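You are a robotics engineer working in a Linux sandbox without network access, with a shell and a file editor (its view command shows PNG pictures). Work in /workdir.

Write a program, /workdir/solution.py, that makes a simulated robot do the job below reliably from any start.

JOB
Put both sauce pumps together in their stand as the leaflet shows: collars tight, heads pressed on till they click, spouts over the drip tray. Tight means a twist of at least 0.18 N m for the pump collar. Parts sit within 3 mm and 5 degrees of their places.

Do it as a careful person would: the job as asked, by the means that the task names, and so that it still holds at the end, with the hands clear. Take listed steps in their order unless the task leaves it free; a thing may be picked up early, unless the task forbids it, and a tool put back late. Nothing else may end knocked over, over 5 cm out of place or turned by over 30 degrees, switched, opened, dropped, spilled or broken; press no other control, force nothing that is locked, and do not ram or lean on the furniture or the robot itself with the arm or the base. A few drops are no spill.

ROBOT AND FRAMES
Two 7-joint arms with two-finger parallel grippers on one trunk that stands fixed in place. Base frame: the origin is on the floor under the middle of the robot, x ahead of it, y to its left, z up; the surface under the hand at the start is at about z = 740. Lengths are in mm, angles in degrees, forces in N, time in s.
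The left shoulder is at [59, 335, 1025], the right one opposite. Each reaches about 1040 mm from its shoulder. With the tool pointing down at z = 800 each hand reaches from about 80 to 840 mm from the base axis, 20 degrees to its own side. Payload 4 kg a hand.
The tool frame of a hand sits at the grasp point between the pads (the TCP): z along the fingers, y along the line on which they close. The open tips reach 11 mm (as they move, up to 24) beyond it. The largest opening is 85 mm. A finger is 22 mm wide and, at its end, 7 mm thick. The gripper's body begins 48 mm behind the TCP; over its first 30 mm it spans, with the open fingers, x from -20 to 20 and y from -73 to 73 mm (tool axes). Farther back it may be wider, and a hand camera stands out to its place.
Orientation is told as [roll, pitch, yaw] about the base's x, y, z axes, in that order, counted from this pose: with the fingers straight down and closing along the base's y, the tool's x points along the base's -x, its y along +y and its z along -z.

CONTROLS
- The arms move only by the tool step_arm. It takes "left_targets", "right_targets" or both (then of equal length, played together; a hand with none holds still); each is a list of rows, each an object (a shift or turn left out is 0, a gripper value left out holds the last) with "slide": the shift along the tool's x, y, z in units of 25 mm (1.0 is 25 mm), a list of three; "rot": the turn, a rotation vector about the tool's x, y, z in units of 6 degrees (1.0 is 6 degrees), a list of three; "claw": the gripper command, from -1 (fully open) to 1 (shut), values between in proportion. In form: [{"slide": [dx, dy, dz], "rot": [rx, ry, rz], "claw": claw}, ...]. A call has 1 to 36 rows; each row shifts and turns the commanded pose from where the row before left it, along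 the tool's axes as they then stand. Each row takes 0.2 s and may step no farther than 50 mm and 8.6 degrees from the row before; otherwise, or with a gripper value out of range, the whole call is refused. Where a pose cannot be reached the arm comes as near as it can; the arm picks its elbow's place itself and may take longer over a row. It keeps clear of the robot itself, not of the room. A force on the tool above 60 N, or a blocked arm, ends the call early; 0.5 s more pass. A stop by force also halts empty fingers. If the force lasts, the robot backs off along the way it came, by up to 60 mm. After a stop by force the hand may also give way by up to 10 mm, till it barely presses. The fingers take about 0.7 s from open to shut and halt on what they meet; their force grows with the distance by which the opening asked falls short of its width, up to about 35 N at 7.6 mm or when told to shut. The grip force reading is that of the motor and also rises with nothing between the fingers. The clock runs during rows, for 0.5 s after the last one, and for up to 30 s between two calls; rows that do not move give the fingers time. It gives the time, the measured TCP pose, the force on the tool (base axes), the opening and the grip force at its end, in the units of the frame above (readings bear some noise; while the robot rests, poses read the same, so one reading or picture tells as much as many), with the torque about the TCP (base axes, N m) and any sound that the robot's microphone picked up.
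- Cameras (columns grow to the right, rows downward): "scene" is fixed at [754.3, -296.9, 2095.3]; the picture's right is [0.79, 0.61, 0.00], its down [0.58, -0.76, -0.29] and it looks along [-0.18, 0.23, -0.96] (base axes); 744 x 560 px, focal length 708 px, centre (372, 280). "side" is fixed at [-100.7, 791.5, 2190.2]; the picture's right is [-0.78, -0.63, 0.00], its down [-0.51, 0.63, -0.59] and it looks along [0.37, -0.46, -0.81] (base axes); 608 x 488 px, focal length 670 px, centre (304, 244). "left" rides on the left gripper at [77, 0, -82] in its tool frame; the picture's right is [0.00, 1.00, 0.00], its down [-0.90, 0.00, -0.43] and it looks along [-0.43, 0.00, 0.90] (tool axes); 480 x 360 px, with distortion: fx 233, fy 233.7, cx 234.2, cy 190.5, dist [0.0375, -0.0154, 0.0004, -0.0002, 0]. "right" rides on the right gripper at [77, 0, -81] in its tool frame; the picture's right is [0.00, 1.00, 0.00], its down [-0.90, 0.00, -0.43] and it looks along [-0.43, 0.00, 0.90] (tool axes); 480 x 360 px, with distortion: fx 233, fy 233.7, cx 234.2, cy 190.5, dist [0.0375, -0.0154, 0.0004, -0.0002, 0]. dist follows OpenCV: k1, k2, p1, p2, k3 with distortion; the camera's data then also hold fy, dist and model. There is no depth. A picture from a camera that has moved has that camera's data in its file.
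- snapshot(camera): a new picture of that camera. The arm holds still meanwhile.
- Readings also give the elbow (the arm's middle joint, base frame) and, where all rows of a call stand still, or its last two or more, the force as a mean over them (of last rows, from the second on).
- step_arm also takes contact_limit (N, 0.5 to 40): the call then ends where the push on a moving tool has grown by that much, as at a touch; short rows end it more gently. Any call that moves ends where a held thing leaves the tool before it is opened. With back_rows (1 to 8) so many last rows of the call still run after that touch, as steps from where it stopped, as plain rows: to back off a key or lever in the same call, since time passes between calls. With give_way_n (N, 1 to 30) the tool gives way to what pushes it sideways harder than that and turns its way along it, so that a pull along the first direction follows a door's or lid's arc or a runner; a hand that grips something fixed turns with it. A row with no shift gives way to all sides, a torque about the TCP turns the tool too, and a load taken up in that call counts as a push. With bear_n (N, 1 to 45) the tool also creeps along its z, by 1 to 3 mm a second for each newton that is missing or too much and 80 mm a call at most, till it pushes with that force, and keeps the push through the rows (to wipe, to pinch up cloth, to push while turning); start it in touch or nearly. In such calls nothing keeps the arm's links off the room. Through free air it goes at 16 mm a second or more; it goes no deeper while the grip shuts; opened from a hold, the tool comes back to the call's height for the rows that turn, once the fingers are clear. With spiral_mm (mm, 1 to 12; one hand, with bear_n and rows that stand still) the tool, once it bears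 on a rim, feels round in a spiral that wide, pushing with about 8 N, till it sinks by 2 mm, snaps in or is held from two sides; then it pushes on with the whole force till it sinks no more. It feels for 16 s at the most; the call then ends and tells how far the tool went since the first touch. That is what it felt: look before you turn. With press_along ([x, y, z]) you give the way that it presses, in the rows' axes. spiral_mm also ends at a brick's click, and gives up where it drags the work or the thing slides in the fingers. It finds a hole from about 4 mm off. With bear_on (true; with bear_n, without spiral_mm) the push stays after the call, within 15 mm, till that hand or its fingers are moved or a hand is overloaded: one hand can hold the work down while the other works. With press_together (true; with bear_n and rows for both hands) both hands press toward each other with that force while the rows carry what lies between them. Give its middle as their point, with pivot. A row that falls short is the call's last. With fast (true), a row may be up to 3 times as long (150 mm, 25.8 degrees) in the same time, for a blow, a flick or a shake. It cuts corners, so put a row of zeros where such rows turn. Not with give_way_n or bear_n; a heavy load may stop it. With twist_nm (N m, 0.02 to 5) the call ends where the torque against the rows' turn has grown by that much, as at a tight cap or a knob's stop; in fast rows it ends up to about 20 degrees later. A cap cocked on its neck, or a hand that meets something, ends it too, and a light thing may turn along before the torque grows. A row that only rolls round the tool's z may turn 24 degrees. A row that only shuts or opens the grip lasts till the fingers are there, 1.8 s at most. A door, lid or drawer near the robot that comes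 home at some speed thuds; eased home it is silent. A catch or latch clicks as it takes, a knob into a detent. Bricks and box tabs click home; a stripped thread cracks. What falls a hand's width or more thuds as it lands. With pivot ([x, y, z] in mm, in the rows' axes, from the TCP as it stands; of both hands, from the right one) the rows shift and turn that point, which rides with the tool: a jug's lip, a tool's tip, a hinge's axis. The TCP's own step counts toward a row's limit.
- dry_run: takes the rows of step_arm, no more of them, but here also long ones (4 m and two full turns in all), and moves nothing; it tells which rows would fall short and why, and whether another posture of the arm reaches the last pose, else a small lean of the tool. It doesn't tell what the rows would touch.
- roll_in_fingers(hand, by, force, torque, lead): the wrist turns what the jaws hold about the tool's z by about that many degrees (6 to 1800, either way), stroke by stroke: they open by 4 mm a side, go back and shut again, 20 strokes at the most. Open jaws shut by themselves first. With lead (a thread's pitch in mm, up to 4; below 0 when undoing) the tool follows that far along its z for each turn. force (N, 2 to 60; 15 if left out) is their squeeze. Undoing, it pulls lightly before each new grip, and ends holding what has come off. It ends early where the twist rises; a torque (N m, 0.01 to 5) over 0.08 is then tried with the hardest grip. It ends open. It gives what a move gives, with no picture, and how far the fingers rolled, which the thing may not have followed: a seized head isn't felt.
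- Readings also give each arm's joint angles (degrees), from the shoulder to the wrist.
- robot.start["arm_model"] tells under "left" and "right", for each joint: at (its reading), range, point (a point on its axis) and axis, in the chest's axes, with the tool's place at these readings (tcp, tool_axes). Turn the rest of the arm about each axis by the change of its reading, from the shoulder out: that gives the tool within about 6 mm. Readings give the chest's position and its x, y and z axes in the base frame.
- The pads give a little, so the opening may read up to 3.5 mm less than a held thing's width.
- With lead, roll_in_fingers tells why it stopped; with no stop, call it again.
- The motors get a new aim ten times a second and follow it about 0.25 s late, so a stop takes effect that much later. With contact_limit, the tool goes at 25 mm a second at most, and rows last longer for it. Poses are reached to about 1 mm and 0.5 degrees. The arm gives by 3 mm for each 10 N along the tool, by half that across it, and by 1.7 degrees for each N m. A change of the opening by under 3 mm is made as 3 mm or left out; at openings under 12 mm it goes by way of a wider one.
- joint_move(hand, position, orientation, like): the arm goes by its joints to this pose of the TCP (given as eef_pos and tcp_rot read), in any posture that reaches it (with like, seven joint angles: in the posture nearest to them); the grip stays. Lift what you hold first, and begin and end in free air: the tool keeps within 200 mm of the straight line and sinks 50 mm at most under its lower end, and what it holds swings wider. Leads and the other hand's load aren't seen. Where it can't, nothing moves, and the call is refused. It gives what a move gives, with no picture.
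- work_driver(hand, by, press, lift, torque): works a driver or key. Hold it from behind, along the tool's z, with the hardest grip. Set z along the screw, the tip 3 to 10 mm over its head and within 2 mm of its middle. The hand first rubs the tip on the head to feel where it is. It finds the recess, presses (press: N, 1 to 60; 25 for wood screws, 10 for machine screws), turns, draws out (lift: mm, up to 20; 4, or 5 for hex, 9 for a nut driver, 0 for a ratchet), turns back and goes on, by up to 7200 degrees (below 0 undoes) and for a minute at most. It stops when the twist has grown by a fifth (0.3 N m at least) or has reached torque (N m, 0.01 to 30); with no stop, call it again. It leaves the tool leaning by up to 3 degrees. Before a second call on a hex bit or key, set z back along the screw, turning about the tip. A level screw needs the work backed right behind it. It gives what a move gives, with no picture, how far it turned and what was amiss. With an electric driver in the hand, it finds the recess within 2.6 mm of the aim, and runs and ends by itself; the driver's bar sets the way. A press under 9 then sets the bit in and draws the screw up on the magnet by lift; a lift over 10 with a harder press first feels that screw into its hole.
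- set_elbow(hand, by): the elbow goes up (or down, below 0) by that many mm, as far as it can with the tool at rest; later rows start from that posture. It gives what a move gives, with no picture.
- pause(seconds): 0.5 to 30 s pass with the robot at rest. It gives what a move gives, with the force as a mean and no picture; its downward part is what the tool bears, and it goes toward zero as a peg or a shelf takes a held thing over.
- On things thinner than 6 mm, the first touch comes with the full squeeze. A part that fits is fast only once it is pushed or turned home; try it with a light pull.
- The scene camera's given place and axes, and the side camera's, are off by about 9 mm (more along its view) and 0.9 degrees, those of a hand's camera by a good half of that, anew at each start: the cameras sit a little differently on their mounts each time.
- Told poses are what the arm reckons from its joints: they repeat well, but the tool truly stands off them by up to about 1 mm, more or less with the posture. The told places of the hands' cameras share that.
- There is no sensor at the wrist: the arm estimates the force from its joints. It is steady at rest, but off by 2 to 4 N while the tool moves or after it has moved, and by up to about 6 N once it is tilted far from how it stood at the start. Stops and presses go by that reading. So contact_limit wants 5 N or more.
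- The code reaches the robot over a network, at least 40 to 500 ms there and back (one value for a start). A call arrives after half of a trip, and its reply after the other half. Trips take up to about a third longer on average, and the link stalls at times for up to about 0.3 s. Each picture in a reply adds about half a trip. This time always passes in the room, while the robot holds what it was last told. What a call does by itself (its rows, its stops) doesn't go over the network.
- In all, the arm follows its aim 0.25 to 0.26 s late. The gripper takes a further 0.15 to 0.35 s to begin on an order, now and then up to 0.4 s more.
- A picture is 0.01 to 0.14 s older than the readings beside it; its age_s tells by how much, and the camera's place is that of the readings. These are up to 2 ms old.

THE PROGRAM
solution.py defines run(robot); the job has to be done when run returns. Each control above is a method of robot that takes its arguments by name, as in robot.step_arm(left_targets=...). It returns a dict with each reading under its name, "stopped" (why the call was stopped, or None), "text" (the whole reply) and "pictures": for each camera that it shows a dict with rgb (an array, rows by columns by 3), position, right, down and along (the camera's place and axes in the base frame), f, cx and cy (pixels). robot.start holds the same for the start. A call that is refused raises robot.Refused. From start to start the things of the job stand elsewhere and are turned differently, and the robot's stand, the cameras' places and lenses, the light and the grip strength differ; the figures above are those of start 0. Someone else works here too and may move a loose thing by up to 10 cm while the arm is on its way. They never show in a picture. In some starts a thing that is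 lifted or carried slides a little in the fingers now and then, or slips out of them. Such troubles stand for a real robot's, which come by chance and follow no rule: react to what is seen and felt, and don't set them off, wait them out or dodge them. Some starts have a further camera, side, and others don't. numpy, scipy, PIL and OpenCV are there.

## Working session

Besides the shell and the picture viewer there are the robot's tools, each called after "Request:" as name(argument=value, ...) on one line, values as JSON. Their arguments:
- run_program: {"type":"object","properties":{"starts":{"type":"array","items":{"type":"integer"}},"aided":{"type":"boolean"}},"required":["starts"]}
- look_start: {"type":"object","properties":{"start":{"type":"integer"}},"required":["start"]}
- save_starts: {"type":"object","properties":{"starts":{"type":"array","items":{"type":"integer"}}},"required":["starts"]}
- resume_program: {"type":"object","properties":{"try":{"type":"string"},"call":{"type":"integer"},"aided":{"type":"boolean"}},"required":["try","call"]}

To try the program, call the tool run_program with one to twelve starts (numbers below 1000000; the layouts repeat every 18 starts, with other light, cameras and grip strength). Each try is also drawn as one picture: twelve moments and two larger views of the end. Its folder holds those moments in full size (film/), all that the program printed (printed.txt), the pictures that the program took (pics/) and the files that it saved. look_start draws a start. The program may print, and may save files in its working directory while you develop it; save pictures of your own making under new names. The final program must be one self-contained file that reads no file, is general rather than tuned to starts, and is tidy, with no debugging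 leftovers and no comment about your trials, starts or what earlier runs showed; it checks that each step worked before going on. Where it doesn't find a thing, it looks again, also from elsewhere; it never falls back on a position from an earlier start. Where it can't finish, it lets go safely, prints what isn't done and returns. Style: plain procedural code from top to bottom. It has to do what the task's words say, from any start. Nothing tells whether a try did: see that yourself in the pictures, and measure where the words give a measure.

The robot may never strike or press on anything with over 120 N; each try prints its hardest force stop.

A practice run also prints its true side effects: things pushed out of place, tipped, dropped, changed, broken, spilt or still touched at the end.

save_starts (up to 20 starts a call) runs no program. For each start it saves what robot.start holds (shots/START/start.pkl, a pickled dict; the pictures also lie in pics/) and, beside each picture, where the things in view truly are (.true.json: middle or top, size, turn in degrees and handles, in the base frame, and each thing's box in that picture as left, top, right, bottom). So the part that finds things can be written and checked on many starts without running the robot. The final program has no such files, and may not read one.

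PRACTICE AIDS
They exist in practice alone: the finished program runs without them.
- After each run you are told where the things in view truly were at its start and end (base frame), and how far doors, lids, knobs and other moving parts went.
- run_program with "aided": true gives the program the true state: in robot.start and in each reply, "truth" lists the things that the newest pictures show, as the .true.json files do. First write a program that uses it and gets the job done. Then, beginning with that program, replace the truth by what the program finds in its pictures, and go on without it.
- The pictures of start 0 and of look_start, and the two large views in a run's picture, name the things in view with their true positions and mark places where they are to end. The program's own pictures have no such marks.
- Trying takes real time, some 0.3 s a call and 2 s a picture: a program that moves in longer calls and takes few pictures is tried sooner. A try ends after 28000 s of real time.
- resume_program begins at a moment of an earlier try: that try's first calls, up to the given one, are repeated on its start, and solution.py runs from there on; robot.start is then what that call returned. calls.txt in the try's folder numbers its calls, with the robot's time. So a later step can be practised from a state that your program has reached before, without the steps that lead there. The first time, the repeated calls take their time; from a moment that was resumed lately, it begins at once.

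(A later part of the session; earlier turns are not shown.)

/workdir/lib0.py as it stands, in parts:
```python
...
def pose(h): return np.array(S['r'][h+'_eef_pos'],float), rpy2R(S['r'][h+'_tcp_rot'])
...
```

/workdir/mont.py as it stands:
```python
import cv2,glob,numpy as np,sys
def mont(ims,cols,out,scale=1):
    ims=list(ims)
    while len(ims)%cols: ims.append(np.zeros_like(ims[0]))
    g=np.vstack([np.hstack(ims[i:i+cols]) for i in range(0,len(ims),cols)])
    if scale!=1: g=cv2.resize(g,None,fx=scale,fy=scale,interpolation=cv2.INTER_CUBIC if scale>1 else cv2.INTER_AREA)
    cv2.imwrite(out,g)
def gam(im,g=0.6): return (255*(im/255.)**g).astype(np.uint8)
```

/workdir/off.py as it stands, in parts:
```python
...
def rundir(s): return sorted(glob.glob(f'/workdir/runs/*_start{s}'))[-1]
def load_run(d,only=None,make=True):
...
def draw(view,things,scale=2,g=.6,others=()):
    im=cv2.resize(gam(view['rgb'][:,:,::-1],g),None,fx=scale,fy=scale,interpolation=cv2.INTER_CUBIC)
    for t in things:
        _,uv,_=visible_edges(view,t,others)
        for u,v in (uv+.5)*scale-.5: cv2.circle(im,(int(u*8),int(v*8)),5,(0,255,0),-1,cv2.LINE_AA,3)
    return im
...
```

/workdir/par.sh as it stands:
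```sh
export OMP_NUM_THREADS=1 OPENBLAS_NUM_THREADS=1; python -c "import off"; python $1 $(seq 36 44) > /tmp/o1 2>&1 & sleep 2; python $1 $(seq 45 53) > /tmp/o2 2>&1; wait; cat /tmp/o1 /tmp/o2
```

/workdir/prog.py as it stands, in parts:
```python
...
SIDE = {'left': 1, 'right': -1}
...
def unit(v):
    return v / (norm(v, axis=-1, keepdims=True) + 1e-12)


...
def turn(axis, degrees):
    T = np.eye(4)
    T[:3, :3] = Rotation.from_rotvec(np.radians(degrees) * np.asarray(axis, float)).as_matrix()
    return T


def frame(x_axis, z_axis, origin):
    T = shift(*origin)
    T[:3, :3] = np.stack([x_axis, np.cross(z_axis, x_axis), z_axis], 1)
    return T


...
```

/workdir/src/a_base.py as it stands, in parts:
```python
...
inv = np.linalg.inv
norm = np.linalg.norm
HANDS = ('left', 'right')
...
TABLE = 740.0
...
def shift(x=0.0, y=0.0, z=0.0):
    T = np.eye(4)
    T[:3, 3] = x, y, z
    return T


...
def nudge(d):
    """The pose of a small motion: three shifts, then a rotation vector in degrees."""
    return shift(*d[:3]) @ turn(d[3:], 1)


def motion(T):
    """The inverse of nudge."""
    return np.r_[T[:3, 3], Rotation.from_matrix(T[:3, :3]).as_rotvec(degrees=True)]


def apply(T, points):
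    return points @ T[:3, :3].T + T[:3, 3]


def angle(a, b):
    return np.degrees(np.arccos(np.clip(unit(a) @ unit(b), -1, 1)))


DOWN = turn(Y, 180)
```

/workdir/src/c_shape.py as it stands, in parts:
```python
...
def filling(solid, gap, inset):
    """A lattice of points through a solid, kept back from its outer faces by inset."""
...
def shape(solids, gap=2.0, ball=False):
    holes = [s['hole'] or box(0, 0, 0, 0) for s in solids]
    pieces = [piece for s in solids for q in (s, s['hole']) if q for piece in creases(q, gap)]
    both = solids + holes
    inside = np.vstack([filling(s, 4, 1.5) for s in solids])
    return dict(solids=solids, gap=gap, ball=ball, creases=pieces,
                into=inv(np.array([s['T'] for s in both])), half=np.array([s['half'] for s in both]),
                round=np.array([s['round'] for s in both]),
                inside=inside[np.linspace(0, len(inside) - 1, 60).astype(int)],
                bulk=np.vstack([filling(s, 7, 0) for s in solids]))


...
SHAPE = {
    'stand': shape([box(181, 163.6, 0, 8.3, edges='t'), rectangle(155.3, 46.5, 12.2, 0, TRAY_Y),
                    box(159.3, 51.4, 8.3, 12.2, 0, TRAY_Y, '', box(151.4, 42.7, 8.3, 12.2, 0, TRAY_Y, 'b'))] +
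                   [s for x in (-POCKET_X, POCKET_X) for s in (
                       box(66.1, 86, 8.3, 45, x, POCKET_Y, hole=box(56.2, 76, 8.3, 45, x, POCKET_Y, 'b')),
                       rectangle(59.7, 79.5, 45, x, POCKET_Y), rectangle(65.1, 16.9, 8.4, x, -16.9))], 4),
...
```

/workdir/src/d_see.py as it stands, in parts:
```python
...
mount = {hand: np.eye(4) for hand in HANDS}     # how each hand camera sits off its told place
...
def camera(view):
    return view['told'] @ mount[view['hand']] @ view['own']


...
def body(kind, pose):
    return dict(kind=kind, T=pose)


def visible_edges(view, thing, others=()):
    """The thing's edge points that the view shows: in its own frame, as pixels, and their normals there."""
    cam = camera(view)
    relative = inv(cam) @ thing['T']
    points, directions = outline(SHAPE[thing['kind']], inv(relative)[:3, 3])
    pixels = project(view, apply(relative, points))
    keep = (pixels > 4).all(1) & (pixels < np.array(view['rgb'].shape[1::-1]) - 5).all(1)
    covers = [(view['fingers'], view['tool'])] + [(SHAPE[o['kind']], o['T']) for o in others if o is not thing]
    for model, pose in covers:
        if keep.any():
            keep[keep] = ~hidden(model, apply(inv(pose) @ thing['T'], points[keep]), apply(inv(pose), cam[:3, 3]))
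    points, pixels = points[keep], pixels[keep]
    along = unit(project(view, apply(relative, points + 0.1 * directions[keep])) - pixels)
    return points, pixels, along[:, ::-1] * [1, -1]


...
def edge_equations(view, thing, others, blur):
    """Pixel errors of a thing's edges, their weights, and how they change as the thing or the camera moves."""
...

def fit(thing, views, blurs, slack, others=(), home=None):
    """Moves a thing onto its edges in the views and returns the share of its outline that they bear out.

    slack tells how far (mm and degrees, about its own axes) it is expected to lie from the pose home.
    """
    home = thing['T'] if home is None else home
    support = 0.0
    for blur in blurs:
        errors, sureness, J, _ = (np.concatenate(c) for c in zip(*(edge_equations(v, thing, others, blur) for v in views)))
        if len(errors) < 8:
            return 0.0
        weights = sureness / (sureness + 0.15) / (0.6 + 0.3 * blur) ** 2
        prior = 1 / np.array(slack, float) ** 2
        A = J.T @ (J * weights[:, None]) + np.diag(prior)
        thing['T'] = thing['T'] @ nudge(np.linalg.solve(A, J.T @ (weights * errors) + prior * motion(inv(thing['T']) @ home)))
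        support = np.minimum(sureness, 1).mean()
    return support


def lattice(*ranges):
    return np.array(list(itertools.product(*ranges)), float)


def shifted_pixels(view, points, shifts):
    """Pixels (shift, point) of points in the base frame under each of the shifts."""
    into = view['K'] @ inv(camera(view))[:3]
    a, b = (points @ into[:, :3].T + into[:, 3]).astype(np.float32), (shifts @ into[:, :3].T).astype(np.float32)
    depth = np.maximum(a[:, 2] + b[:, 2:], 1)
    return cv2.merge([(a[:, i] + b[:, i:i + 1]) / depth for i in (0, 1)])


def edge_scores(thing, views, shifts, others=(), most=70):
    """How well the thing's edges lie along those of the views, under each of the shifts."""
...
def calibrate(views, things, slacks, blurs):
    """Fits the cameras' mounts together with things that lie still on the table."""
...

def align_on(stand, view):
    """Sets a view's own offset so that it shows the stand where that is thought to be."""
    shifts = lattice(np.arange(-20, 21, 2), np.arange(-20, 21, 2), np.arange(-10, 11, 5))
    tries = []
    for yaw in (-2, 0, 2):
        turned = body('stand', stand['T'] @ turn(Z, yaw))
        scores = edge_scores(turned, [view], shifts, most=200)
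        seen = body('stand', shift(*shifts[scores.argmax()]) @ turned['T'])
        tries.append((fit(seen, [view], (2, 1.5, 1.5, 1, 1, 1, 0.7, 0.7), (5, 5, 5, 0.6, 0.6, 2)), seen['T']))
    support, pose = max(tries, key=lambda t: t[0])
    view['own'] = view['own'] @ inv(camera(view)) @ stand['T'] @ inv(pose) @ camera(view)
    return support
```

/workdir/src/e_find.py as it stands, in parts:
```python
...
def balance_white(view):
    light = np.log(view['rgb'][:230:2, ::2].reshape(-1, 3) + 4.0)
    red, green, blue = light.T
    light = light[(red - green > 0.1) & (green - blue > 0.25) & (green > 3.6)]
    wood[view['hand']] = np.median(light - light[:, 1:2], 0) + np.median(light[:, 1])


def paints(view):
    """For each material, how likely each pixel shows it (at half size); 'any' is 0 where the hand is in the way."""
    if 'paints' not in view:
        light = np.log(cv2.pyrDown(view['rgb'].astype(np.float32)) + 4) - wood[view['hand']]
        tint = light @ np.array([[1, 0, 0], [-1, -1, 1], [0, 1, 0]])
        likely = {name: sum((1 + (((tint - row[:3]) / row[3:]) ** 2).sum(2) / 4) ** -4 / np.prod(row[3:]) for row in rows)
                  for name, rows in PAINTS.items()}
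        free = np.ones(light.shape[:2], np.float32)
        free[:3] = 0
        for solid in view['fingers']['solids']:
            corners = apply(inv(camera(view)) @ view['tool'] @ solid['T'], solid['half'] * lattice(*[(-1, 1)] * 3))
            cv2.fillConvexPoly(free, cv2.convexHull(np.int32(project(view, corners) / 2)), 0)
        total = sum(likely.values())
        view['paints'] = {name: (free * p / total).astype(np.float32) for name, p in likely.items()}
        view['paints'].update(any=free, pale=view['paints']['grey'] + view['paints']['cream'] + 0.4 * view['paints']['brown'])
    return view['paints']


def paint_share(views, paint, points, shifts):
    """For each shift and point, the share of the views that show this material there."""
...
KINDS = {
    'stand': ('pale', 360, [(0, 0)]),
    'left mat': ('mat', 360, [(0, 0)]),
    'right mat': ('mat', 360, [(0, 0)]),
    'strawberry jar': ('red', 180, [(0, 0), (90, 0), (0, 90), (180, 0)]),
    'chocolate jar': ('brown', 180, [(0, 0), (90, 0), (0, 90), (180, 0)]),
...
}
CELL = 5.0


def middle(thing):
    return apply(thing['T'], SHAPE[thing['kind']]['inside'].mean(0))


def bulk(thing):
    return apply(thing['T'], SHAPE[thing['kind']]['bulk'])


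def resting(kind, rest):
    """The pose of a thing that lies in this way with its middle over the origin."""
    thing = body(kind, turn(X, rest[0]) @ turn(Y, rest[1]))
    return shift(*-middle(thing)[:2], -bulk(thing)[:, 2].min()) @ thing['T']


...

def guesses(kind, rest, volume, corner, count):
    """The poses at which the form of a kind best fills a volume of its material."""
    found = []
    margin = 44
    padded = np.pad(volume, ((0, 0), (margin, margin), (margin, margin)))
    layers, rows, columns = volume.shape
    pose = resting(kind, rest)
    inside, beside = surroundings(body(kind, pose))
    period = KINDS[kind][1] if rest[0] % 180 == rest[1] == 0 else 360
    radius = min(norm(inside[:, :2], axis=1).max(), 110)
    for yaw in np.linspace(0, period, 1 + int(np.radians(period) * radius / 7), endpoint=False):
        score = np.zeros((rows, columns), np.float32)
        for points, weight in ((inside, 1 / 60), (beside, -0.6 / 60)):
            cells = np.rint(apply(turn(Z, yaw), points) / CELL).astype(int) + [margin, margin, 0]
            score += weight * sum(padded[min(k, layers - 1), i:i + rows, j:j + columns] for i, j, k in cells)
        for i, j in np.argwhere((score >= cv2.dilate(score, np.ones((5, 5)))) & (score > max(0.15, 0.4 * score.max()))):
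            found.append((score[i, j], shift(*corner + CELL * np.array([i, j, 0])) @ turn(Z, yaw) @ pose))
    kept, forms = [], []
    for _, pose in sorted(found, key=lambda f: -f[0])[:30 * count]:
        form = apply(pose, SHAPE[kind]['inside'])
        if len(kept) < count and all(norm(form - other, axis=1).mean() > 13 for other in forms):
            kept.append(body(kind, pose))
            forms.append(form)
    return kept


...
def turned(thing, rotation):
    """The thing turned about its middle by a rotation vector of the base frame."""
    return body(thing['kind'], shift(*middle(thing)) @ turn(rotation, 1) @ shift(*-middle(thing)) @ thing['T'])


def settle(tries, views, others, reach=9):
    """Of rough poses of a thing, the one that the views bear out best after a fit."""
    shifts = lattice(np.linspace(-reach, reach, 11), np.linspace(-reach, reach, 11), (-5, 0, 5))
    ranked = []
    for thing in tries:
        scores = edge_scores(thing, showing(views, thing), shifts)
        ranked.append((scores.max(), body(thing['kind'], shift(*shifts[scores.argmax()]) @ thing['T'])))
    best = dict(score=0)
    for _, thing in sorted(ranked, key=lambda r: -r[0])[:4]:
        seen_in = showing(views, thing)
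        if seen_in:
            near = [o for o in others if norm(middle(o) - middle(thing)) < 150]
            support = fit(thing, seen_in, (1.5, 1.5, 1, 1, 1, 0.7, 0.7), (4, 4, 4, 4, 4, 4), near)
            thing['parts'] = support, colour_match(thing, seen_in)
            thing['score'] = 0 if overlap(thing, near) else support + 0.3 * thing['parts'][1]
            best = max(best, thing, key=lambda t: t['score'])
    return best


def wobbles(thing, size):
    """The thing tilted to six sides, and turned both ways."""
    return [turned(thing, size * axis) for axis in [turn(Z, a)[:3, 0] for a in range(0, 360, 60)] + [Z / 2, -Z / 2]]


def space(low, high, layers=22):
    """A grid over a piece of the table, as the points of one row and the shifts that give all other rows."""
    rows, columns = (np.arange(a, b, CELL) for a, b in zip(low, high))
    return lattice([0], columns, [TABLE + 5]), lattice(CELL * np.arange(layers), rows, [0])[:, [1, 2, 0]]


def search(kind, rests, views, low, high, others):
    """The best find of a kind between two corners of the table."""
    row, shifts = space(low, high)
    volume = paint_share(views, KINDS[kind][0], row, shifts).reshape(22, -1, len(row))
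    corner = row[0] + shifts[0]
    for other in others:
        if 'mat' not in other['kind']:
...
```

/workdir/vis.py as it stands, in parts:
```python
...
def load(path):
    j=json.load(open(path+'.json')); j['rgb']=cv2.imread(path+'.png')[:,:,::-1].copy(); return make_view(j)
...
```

View /workdir/v/a.png

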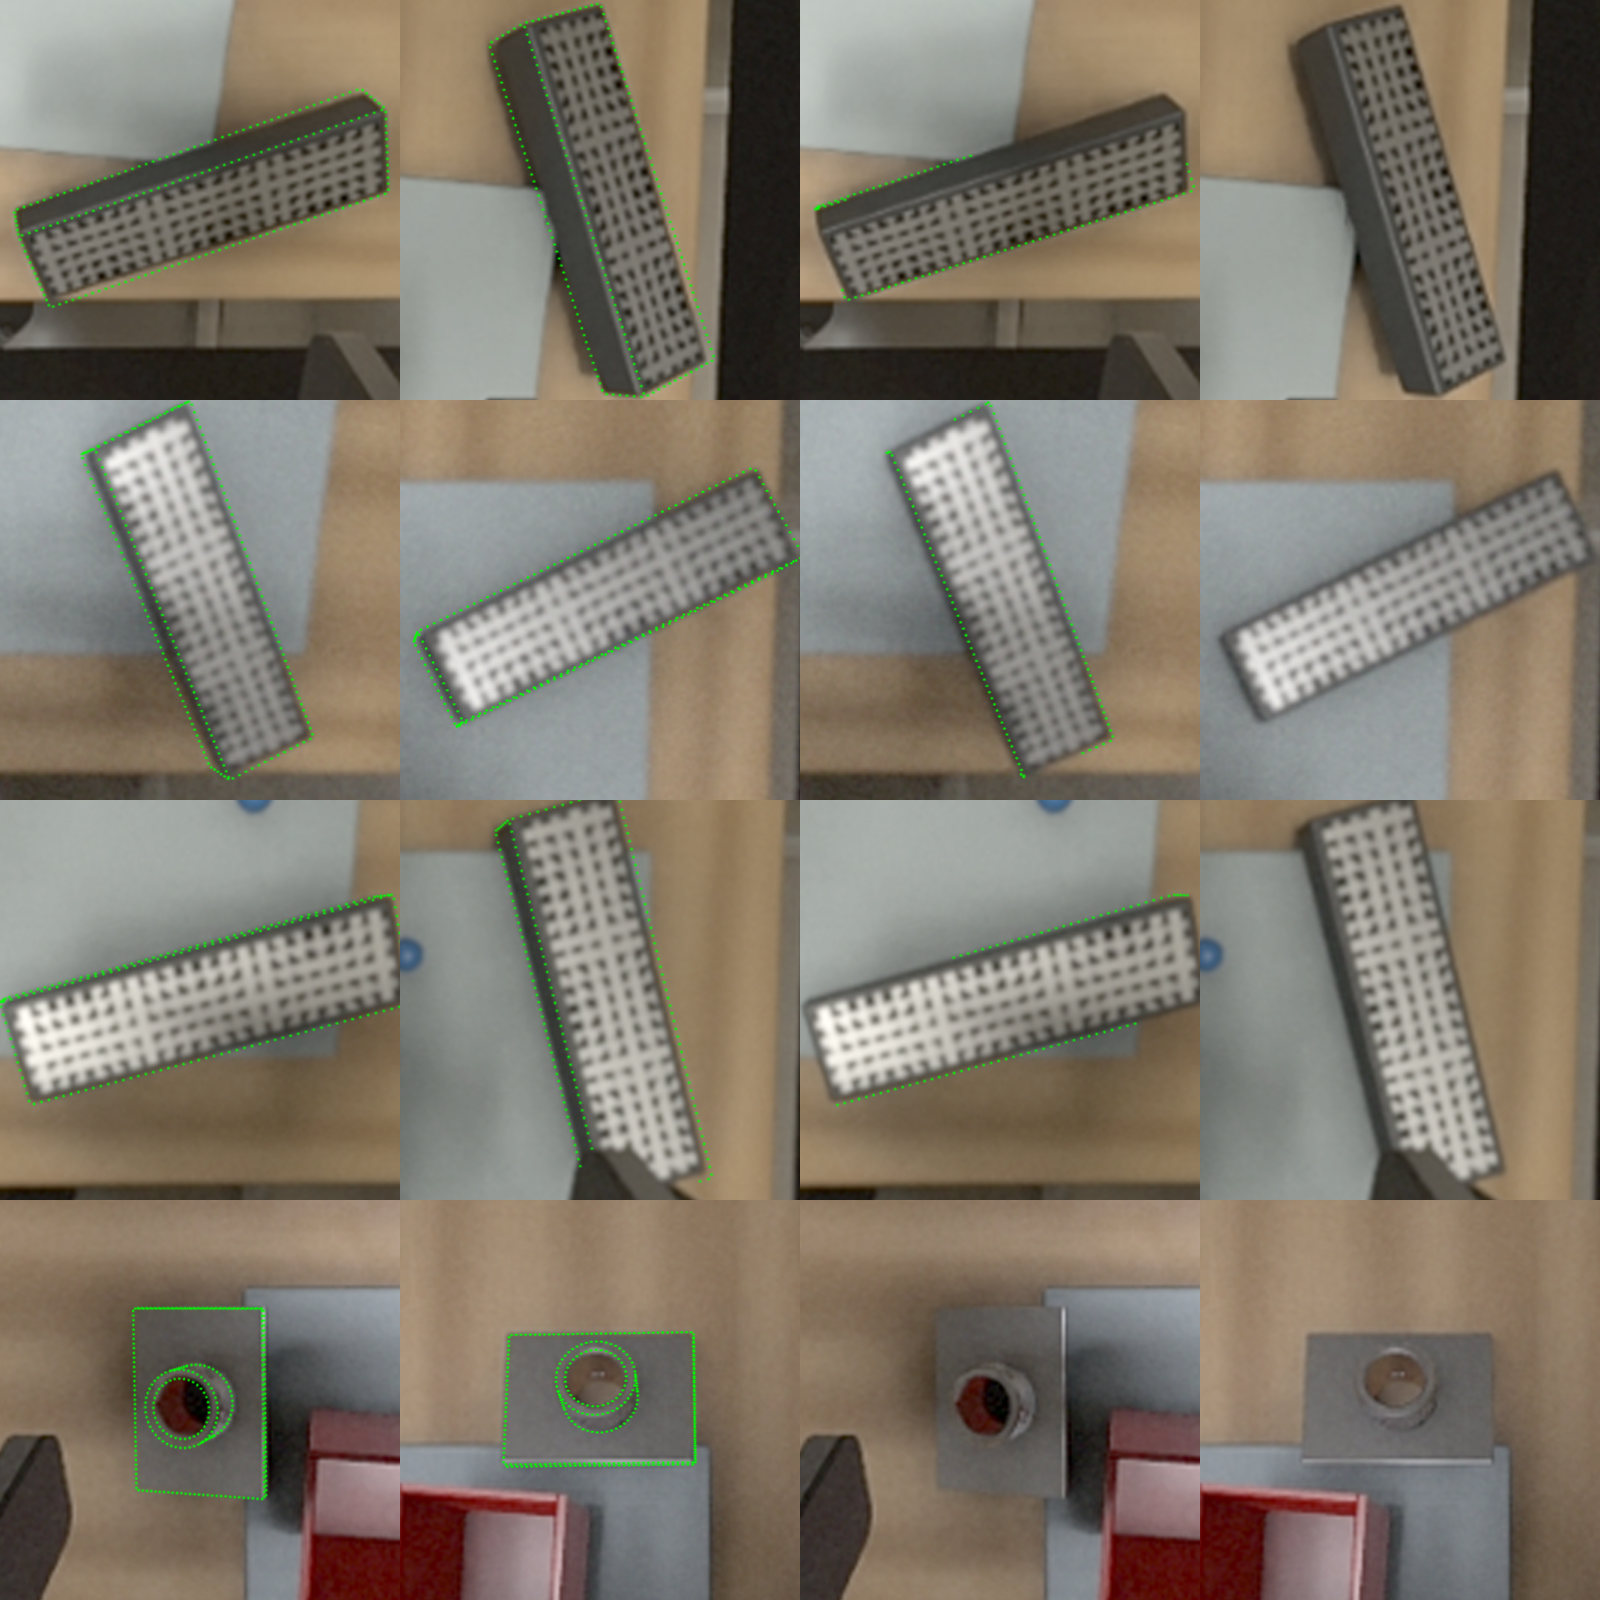

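```bash
cd /workdir
python - <<'E'
import re
# ---- fit with slack about a frame
s=open('src/d_see.py').read()
a=s.index('def fit('); b=s.index('def lattice(')
s=s[:a]+'''def fit(thing, views, blurs, slack, others=(), home=None, about=None):
    """Moves a thing onto its edges in the views and returns the share of its outline that they bear out.

    slack tells how far (mm and degrees, in the frame about) it is expected to lie from the pose home.
    """
    home = thing['T'] if home is None else home
    M = inv(shift(*middle(thing)) if about is None else about) @ thing['T']
    carry = np.block([[M[:3, :3], np.radians(np.cross(M[:3, 3], M[:3, :3], axisb=0).T)], [np.zeros((3, 3)), M[:3, :3]]])
    prior = carry.T @ np.diag(1 / np.array(slack, float) ** 2) @ carry
    support = 0.0
    for blur in blurs:
        errors, sureness, J, _ = (np.concatenate(c) for c in zip(*(edge_equations(v, thing, others, blur) for v in views)))
        if len(errors) < 8:
            return 0.0
        weights = sureness / (sureness + 0.15) / (0.6 + 0.3 * blur) ** 2
        pull = J.T @ (weights * errors) + prior @ motion(inv(thing['T']) @ home)
        thing['T'] = thing['T'] @ nudge(np.linalg.solve(J.T @ (J * weights[:, None]) + prior, pull))
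        support = np.minimum(sureness, 1).mean()
    return support


'''+s[b:]
s=s.replace('''def visible_edges(''','''def middle(thing):
    return apply(thing['T'], SHAPE[thing['kind']]['inside'].mean(0))


def bulk(thing):
    return apply(thing['T'], SHAPE[thing['kind']]['bulk'])


def visible_edges(''')
a=s.index('def lattice('); b=s.index('def shifted_pixels(')
s=s[:a]+s[b:]
s=s.replace("[(SHAPE[o['kind']], o['T']) for o in others if o is not thing]","[(SHAPE[o['kind']], o['T']) for o in others if o is not thing]")
open('src/d_see.py','w').write(s)
s=open('src/a_base.py').read()
s=s.replace('''DOWN = turn''','''def lattice(*ranges):
    return np.array(list(itertools.product(*ranges)), float)


DOWN = turn''')
s=s.replace('''    T = np.eye(4)
    T[:3, :3] = Rotation.from_rotvec(np.radians(degrees) * np.asarray(axis, float)).as_matrix()
''','''    T = np.eye(4)
    T[:3, :3] = cv2.Rodrigues(np.radians(degrees) * np.asarray(axis, float))[0]
''')
open('src/a_base.py','w').write(s)
s=open('src/c_shape.py').read()
s=s.replace('''                bulk=np.vstack([filling(s, 7, 0) for s in solids]))''','''                bulk=np.vstack([filling(s, max(5, s['half'].max() / 7), 0) for s in solids]),
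                corners=np.vstack([apply(s['T'], s['half'] * lattice(*[(-1, 1)] * 3)) for s in solids]))''')
open('src/c_shape.py','w').write(s)
s=open('src/e_find.py').read()
a=s.index('def middle('); b=s.index('def resting(')
s=s[:a]+s[b:]
s=s.replace('''        for solid in view['fingers']['solids']:
            corners = apply(inv(camera(view)) @ view['tool'] @ solid['T'], solid['half'] * lattice(*[(-1, 1)] * 3))
''','''        for corners in apply(inv(camera(view)) @ view['tool'], view['fingers']['corners']).reshape(-1, 8, 3):
''')
a=s.index('def space(')
s=s[:a]+'''def paint_volume(views, paint, layers=22):
    """The share of a material in a grid over the table: layers, then x, then y."""
    rows, columns = (np.arange(a, b, CELL) for a, b in zip(CORNER, FAR_CORNER))
    shifts = lattice(CELL * np.arange(layers), rows, [CORNER[2]])[:, [1, 2, 0]][:, [0, 1, 2]]
    shifts = lattice(CORNER[2] + CELL * np.arange(layers), rows, [0])[:, [1, 2, 0]]
    return paint_share(views, paint, lattice([0], columns, [0]), shifts).reshape(layers, len(rows), -1)


def footprints(others, shape_of_map):
    """A map of the table with 1 where one of these things stands."""
    covered = np.zeros(shape_of_map, np.uint8)
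    for other in others:
        if 'mat' not in other['kind']:
            cv2.fillConvexPoly(covered, cv2.convexHull(np.int32(np.rint((bulk(other) - CORNER)[:, 1::-1] / CELL))), 1)
    return covered


def search(kind, volume, views, others, doubt):
    """The best find of a kind; doubt is held against all ways of lying but upright."""
    def worth(thing):
        return thing['score'] and thing['score'] - doubt * (kind != 'ball' and thing['T'][2, 2] < 0.7)

    volume = volume * (1 - footprints(others, volume.shape[1:]))
    tries = [guesses(kind, rest, volume, 8 if any(rest) else 40) for rest in KINDS[kind][2]]
    best = settle(tries[0], views, others)
    if kind == 'ball' or 'mat' in kind:
        return best
    if worth(best) < 0.8:
        tilted = [t for thing in tries[0][:8] for t in wobbles(thing, 22 if kind == 'collar' else 13)]
        best = max(best, settle(tilted, views, others), key=worth)
    if worth(best) < 1.1 - 2 * doubt:
        best = max([best] + [settle(things_of_rest, views, others) for things_of_rest in tries[1:]], key=worth)
    for _ in range(3):
        better = settle(wobbles(best, 7), views, others, 6) if best['score'] else best
        if better['score'] < best['score'] + 0.03:
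            break
        best = better
    return best
'''
s=s.replace("    shifts = lattice(CELL * np.arange(layers), rows, [CORNER[2]])[:, [1, 2, 0]][:, [0, 1, 2]]\n","")
s=s.replace("CELL = 5.0\n","CELL, CORNER, FAR_CORNER = 5.0, np.array([215, -580, TABLE + 5]), (880, 580)    # the grid over the table\n")
s=s.replace("def guesses(kind, rest, volume, corner, count)","def guesses(kind, rest, volume, count)").replace("shift(*corner + CELL","shift(*CORNER + CELL")
open('src/e_find.py','w').write(s)
E
cat > t10.py <<'E'
from off import *
C=pickle.load(open('cal.pkl','rb')); BB=pickle.load(open('bodies.pkl','rb'))
def dist(a,b):
    return norm(middle(a)-middle(b)), angle(a['T'][:3,2],b['T'][:3,2])*(a['kind']!='ball')
for s in map(int,sys.argv[1:]):
    V,tr=load_run(rundir(s)); B=BB[s]; balance_white(V[0]); balance_white(V[10]); t0=time.time(); txt=''
    for h in HANDS: mount[h]=np.eye(4)
    G=guesses('stand',(0,0),paint_volume(V[:1],'pale',10),12)
    sup=[]
    for g in G:
        g['T'][2,3]=TABLE; sup.append(align_on(g,dict(V[0])))
    st=G[int(np.argmax(sup))]; e=motion(inv(B[0]['T'])@st['T']); ok=[u for g,u in zip(G,sup) if abs(motion(inv(B[0]['T'])@g['T'])[5])>20]
    txt+=f"st{np.argmax(sup)} {max(sup):.2f} {max(ok+[0]):.2f} {e[[0,1,5]].round()}"
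    SV=V[0:4]+V[10:14]; s0=[align_on(st,v) for v in SV]; calibrate(SV,[st],[[20,20,.5,.2,.2,5]],[1,1,1,.7,.7,.7]); txt+=f" {min(s0):.2f} {norm(motion(inv(B[0]['T'])@st['T'])):.1f} t{time.time()-t0:.0f}|"
    for v in V: v.pop('paints',0)
    VV=V[0:1]+V[4:11]+V[14:20]; F=[st]; vol={}
    for k in ['left mat','right mat','strawberry jar','chocolate jar','tray']+[k for k in ['lid','head','collar','barrel','plunger','ball'] for _ in 'ab']:
        p=KINDS[k][0]
        if p not in vol: vol[p]=paint_volume(VV,p)
        f=search(k,vol[p],VV,F,.15)
        if not f['score']: txt+=f' {k[:3]} NONE'; continue
        F.append(f); b=[b for b in B if b['kind']==k]
        d=min(dist(f,q) for q in b) if b else (0,0)
        txt+=f" {k[:3]}{f['score']*100:.0f}"+(f"!!({d[0]:.0f},{d[1]:.0f})" if d[0]>2.5 or d[1]>5 else '')+(f"@{f['T'][1,3]:.0f}" if 'mat' in k else '')
    print(s,txt,round(time.time()-t0,1),flush=True)
    pickle.dump(F,open(f'v/found{s}.pkl','wb'))
E
sh par.sh t10.py
```

```text
36 st1 0.79 0.39 [10.  3.  0.] 0.79 0.0 t3| lef54@-240 rig61@246 str79 cho77 tra89 lid89!!(3,1) lid84 hea91 hea85 col91 col83 bar83 bar80 plu68 plu64 bal102 bal86 17.1
37 st1 0.82 0.28 [ 6.  4. -1.] 0.78 0.0 t3| lef75@245 rig25@-249 str89 cho76 tra84 lid95 lid93 hea100 hea95 col100 col97 bar83 bar84!!(0,8) plu76 plu70 bal109 bal101 19.1
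38 st0 0.72 0.36 [ 1. -3. -2.] 0.72 0.0 t3| lef58@246 rig30@-245 str94 cho82 tra92 lid101 lid97 hea99 hea99 col101 col98 bar93 bar91 plu77 plu76 bal114 bal113 17.1
39 st1 0.80 0.34 [-11.   3.   3.] 0.79 0.0 t2| lef66@-241 rig NONE str89 cho83 tra83 lid100 lid96 hea103 hea99 col108 col101 bar93 bar81 plu81 plu68 bal114 bal104 15.8
40 st6 0.82 0.36 [-35.   6.  -4.] 0.29 9.4 t3| lef44@248 rig38@-243 str58!!(5,1) cho65!!(5,1) tra80!!(8,9) lid69!!(4,6) lid67!!(7,3) hea88!!(6,1) hea49!!(245,2) col80!!(5,2) col64!!(8,5) bar72!!(9,0) bar66!!(4,1) plu54!!(6,1) plu53!!(5,1) bal50!!(9,0) bal NONE 22.6
41 st1 0.80 0.33 [4. 5. 1.] 0.80 0.0 t2| lef76@252 rig54@-246 str91 cho77 tra90 lid96 lid91 hea97 hea96 col105 col103 bar85 bar82 plu82 plu76 bal112 bal107 16.0
42 st1 0.80 0.31 [-3.  5.  1.] 0.80 0.0 t2| lef49@238 rig27@-202 str83 cho77 tra84 lid99 lid88 hea107 hea99 col105 col92 bar91 bar89 plu80 plu79 bal119 bal99 15.9
43 st1 0.79 0.33 [ 5.  4. -2.] 0.70 0.0 t3| lef76@249 rig NONE str81 cho71 tra81 lid99 lid94 hea100 hea94 col99 col100 bar88 bar86 plu78 plu74 bal100 bal89 16.1
44 st0 0.76 0.34 [-6.  3.  2.] 0.66 0.0 t2| lef72@196 rig45@-294 str81 cho66 tra80 lid93 lid92 hea94 hea92 col99 col42!!(394,18) bar92 bar81 plu66 plu66 bal97 bal NONE 17.4
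45 st1 0.65 0.27 [-7.  6. -4.] 0.65 0.0 t3| lef74@195 rig43@-293 str78 cho72 tra88 lid97 lid88 hea95 hea61!!(1,75) col86 col42!!(186,5) bar87 bar53!!(437,89) plu73 plu68 bal113 bal96 20.6
46 st1 0.76 0.34 [-2.  3.  2.] 0.76 0.0 t3| lef64@-230 rig30@234 str89 cho83 tra86!!(7,31) lid99 lid96 hea103 hea101 col104 col100 bar90 bar82 plu77 plu76 bal119 bal112 16.6
47 st2 0.79 0.37 [-1.  4.  4.] 0.79 0.0 t3| lef84@245 rig78@-243 str92 cho75 tra87 lid99 lid94!!(3,4) hea106 hea95 col109 col98 bar94 bar92 plu84 plu75 bal115 bal105 16.3
48 st0 0.77 0.35 [-1.  1.  1.] 0.68 0.0 t3| lef82@246 rig46@-243 str87 cho75 tra91 lid97 lid56!!(324,23) hea101 hea90 col101 col48!!(224,5) bar92 bar90 plu77 plu76 bal110 bal105 19.0
49 st3 0.82 0.37 [ 1. 15. -2.] 0.82 0.0 t3| lef57@-283 rig61@196 str88 cho79!!(3,0) tra90 lid89 lid88 hea86 hea54!!(330,17) col89 col89 bar83 bar80 plu74 plu67 bal93 bal85 19.5
50 st1 0.82 0.37 [-8. -1.  0.] 0.75 0.0 t3| lef70@-244 rig52@245 str90 cho82 tra88 lid97 lid93 hea103 hea101 col105 col97 bar101 bar86 plu80 plu67 bal110 bal106 15.3
51 st1 0.83 0.32 [-10.   4.   3.] 0.66 0.0 t2| lef61@-244 rig30@188 str85 cho79 tra86!!(1,9) lid95 lid84 hea96 hea92 col98 col93 bar91 bar75 plu78 plu75 bal109 bal90 18.1
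52 st0 0.75 0.27 [-3.  3.  2.] 0.75 0.0 t3| lef71@182 rig NONE str90 cho84 tra83!!(1,6) lid97 lid94!!(3,1) hea85 hea84 col97 col91 bar85 bar76 plu75 plu74 bal107 bal85 16.5
53 st3 0.71 0.35 [-14.   5.  -0.] 0.71 0.0 t3| lef66@245 rig NONE str91!!(11,179) cho87 tra90 lid94 lid92 hea98 hea96 col103 col92 bar90 bar87 plu71 plu68 bal108 bal102 17.1
```

```bash
cd /workdir && python - <<'E'
s=open('src/d_see.py').read()
a=s.index('def align_on(')
s=s[:a]+'''def spot(stand, view):
    """Where a view that may be well off its told place shows the stand: the support and the pose."""
    shifts = lattice(np.arange(-24, 25, 2), np.arange(-24, 25, 2), np.arange(-10, 11, 5))
    tries = []
    for yaw in (-2, 0, 2):
        seen = body('stand', stand['T'] @ turn(Z, yaw))
        seen['T'] = shift(*shifts[edge_scores(seen, [view], shifts, most=200).argmax()]) @ seen['T']
        tries.append((fit(seen, [view], (2, 1.5, 1.5, 1, 1, 1, 0.7, 0.7), (5, 5, 5, 0.6, 0.6, 2)), seen['T']))
    return max(tries, key=lambda t: t[0])
'''
open('src/d_see.py','w').write(s)
s=open('src/e_find.py').read()
s=s.replace('''            support = fit(thing, seen_in, (1.5, 1.5, 1, 1, 1, 0.7, 0.7), (4, 4, 4, 4, 4, 4), near)
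''','''            slack, home = (4, 4, 4, 4, 4, 4), thing['T']
            if thing['kind'] in FLAT:
                slack, home = (4, 4, 0.3, 0.05, 0.05, 4), on_table(home)
            support = fit(thing, seen_in, (1.5, 1.5, 1, 1, 1, 0.7, 0.7), slack, near, home)
''')
s=s.replace('''def settle(''','''def on_table(T):
    return frame(unit(T[:3, 0] * [1, 1, 0]), Z, (T[0, 3], T[1, 3], TABLE))


def settle(''')
s=s.replace("CELL, CORNER","FLAT = ('stand', 'left mat', 'right mat')\nCELL, CORNER")
a=s.index('def wobbles('); b=s.index('def paint_volume(')
s=s[:a]+'''def wobbles(thing, size):
    """The thing turned both ways and, unless it always lies flat, tilted to six sides."""
    if thing['kind'] in FLAT:
        return [turned(thing, a * Z) for a in np.linspace(-size, size, 10) / 3]
    return [turned(thing, size * axis) for axis in [turn(Z, a)[:3, 0] for a in range(0, 360, 60)] + [Z / 2, -Z / 2]]


def polish(best, views, others):
    for _ in range(3):
        better = settle(wobbles(best, 7), views, others, 6) if best['score'] else best
        if better['score'] < best['score'] + 0.03:
            break
        best = better
    return best


'''+s[b:]
a=s.index('def search(')
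s=s[:a]+'''def search(kind, volume, views, others, doubt):
    """The best find of a kind; doubt is held against all ways of lying but upright."""
    def worth(thing):
        return thing['score'] and thing['score'] - doubt * (kind != 'ball' and thing['T'][2, 2] < 0.7)

    volume = volume * (1 - footprints(others, volume.shape[1:]))
    if 'mat' in kind:
        volume *= SIDE[kind.split()[0]] * np.arange(CORNER[1], FAR_CORNER[1], CELL) > 0
    upright, *fallen = KINDS[kind][2]
    tries = guesses(kind, upright, volume, 6 if kind in FLAT else 40)
    best = settle(tries, views, others)
    if best['score'] < 0.8 and kind != 'ball':
        tilted = [t for thing in tries[:8] for t in wobbles(thing, 22 if kind == 'collar' else 13)]
        best = max(best, settle(tilted, views, others), key=worth)
    best = polish(best, views, others)
    for rest in fallen:
        if worth(best) < 1.05 - 2 * doubt:
            best = max(best, polish(settle(guesses(kind, rest, volume, 10), views, others), views, others), key=worth)
    return best
'''
open('src/e_find.py','w').write(s)
s=open('t10.py').read()
a=s.index("    sup=[]"); b=s.index("    for v in V: v.pop")
s=s[:a]+'''    R=[spot(body('stand',on_table(g['T'])),V[0]) for g in G[:8]]; sup,T=max(R,key=lambda r:r[0])
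    eye=camera(V[0])[:3,3]; st=body('stand',on_table(shift(*(T[:3,3]-eye)*(TABLE-T[2,3])/(T[2,3]-eye[2]))@T)); e=motion(inv(B[0]['T'])@st['T'])
    txt+=f"st {sup:.2f} {e[[0,1,5]].round()}"
    SV=V[0:4]+V[10:14]; s0=[]
    for v in SV:
        u,T=spot(st,v); s0.append(u); v['own']=inv(camera(v))@st['T']@inv(T)@camera(v)
    calibrate(SV,[st],[[20,20,.5,.2,.2,5]],[1,1,1,.7,.7,.7]); txt+=f" {min(s0):.2f} {norm(motion(inv(B[0]['T'])@st['T'])):.1f} t{time.time()-t0:.0f}|"
'''+s[b:]
open('t10.py','w').write(s)
E
sh par.sh t10.py
```

```text
36 st 0.79 [9. 1. 0.] 0.79 0.0 t2| lef66@246 rig45@-241 str79 cho77 tra89 lid89!!(3,1) lid84 hea85 hea52!!(355,66) col81 col50!!(162,10) bar83 bar77!!(363,10) plu69 plu64 bal102 bal86 19.5
37 st 0.82 [ 7.  4. -0.] 0.78 0.0 t3| lef75@245 rig51@-247 str89 cho76 tra93 lid95 lid93 hea100 hea95 col101 col99 bar83 bar84!!(0,8) plu76 plu71 bal109 bal101 18.3
38 st 0.72 [ 4. -5.  0.] 0.72 0.0 t2| lef76@246 rig45@-244 str94 cho78 tra92 lid101 lid97 hea102 hea99 col101 col98 bar93 bar91 plu77 plu76 bal114 bal113 14.1
39 st 0.80 [-10.   1.   0.] 0.78 0.0 t3| lef75@250 rig76@-241 str88 cho83 tra83 lid100 lid95 hea103 hea100 col108 col101 bar93 bar88 plu81 plu75 bal114 bal104 16.1
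40 st 0.82 [-3. -2. -0.] 0.81 0.0 t3| lef78@245 rig80@-244 str93 cho80 tra86 lid99 lid93 hea106 hea101 col107 col102 bar97 bar86 plu76 plu75 bal118 bal112 16.2
41 st 0.80 [ 7.  5. -0.] 0.80 0.0 t3| lef81@252 rig71@-246 str91 cho77 tra90 lid96 lid91 hea97 hea96 col106 col103 bar85 bar81 plu82 plu75 bal112 bal107 16.8
42 st 0.80 [ 1.  4. -0.] 0.80 0.0 t3| lef78@239 rig78@-243 str83 cho77 tra81 lid99 lid88 hea107 hea97 col105 col93 bar91 bar89 plu80 plu80 bal119 bal99 17.0
43 st 0.79 [1. 5. 0.] 0.70 0.0 t3| lef76@249 rig47@-246 str80 cho71 tra86 lid99 lid94 hea94 hea50!!(436,171) col100 col43!!(379,19) bar88 bar86 plu78 plu74 bal100 bal89 20.1
44 st 0.76 [-1. -0.  0.] 0.67 0.0 t2| lef72@196 rig71@-294 str81 cho66 tra79!!(1,7) lid93 lid92 hea94 hea92 col99 col93 bar92 bar81 plu67 plu66 bal108 bal97 18.5
45 st 0.65 [ 1. -1. -0.] 0.65 0.0 t3| lef74@195 rig44@-293 str78 cho72 tra88 lid97 lid88 hea95 hea46!!(368,73) col86 col42!!(186,5) bar87 bar59!!(166,88) plu73 plu68 bal113 bal96 24.1
46 st 0.76 [-0. -2.  0.] 0.76 0.0 t3| lef73@236 rig64@-229 str89 cho83 tra86!!(7,31) lid99 lid96 hea102 hea98 col106 col99 bar90 bar82 plu77 plu75 bal119 bal112 14.8
47 st 0.79 [ 5.  6. -0.] 0.78 0.0 t2| lef84@245 rig77@-243 str92 cho74 tra87 lid99 lid94!!(3,4) hea106 hea95 col109 col98 bar94 bar92 plu84 plu75 bal115 bal105 14.6
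48 st 0.77 [-1. -3.  0.] 0.69 0.0 t3| lef81@246 rig75@-243 str87 cho75 tra91 lid96 lid56!!(324,23) hea99 hea90 col105 col101 bar92 bar90 plu78 plu76 bal110 bal104 18.9
49 st 0.82 [4. 9. 1.] 0.82 0.0 t3| lef77@196 rig68@-283 str88 cho79 tra89 lid89 lid88 hea86 hea54!!(330,17) col88 col89 bar83 bar79 plu74 plu67 bal93 bal85 21.1
50 st 0.82 [-2. -2.  0.] 0.74 0.0 t3| lef68@245 rig79@-244 str91 cho82 tra88 lid98 lid93 hea103 hea101 col105 col97 bar100 bar86 plu80 plu68 bal110 bal106 17.5
51 st 0.83 [0. 2. 0.] 0.66 0.0 t3| lef58@245 rig73@-244 str83 cho79 tra81 lid95 lid85 hea96 hea92 col100 col93 bar91 bar75 plu78 plu75 bal109 bal90 17.3
52 st 0.75 [-3.  2.  0.] 0.75 0.0 t3| lef70@182 rig76@-296 str90 cho81 tra82!!(1,6) lid97 lid94!!(3,1) hea85 hea84 col97 col91 bar85 bar76 plu74 plu73 bal107 bal84 17.6
53 st 0.71 [-2. -0.  0.] 0.72 0.0 t3| lef68@245 rig47@-236 str82 cho87 tra92 lid94 lid92 hea102 hea97 col104 col92 bar90 bar87 plu70 plu67 bal108 bal102 16.7
```

```bash
cd /workdir && cat > t11.py <<'E'
from off import *
C=pickle.load(open('cal.pkl','rb')); BB=pickle.load(open('bodies.pkl','rb'))
ims=[]
for s,o in ((36,10),(43,10),(45,10),(49,0)):
    V,tr=load_run(rundir(s)); mount.update(C[s][0]); B=BB[s]; balance_white(V[0]); balance_white(V[10])
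    F=pickle.load(open(f'v/found{s}.pkl','rb')); print([motion(f['T']) for f in F[1:3]])
    ims+=[draw(v,F,1.33,.7,F) for v in (V[o+6],V[o+7],V[o+9])]
mont(ims,3,'v/a.png',1)
E
rm -f v/a.png; python t11.py
```

```text
[array([538.66, 245.83, 739.94,  -0.07,   0.19,  -4.57]), array([ 499.8 , -240.77,  740.18,   -0.01,   -0.08, -179.45])]
[array([422.84, 248.55, 739.45,   0.04,  -0.01,  -1.4 ]), array([ 401.57, -245.71,  740.5 ,    0.08,   -0.01,  179.93])]
[array([489.77, 195.28, 739.77,   0.04,  -0.01,   0.13]), array([ 451.23, -292.99,  740.43,   -0.02,   -0.06, -179.99])]
[array([496.02, 196.08, 740.17,   0.01,  -0.02,   2.31]), array([ 479.13, -282.99,  739.42,   -0.02,    0.16,    0.31])]
```

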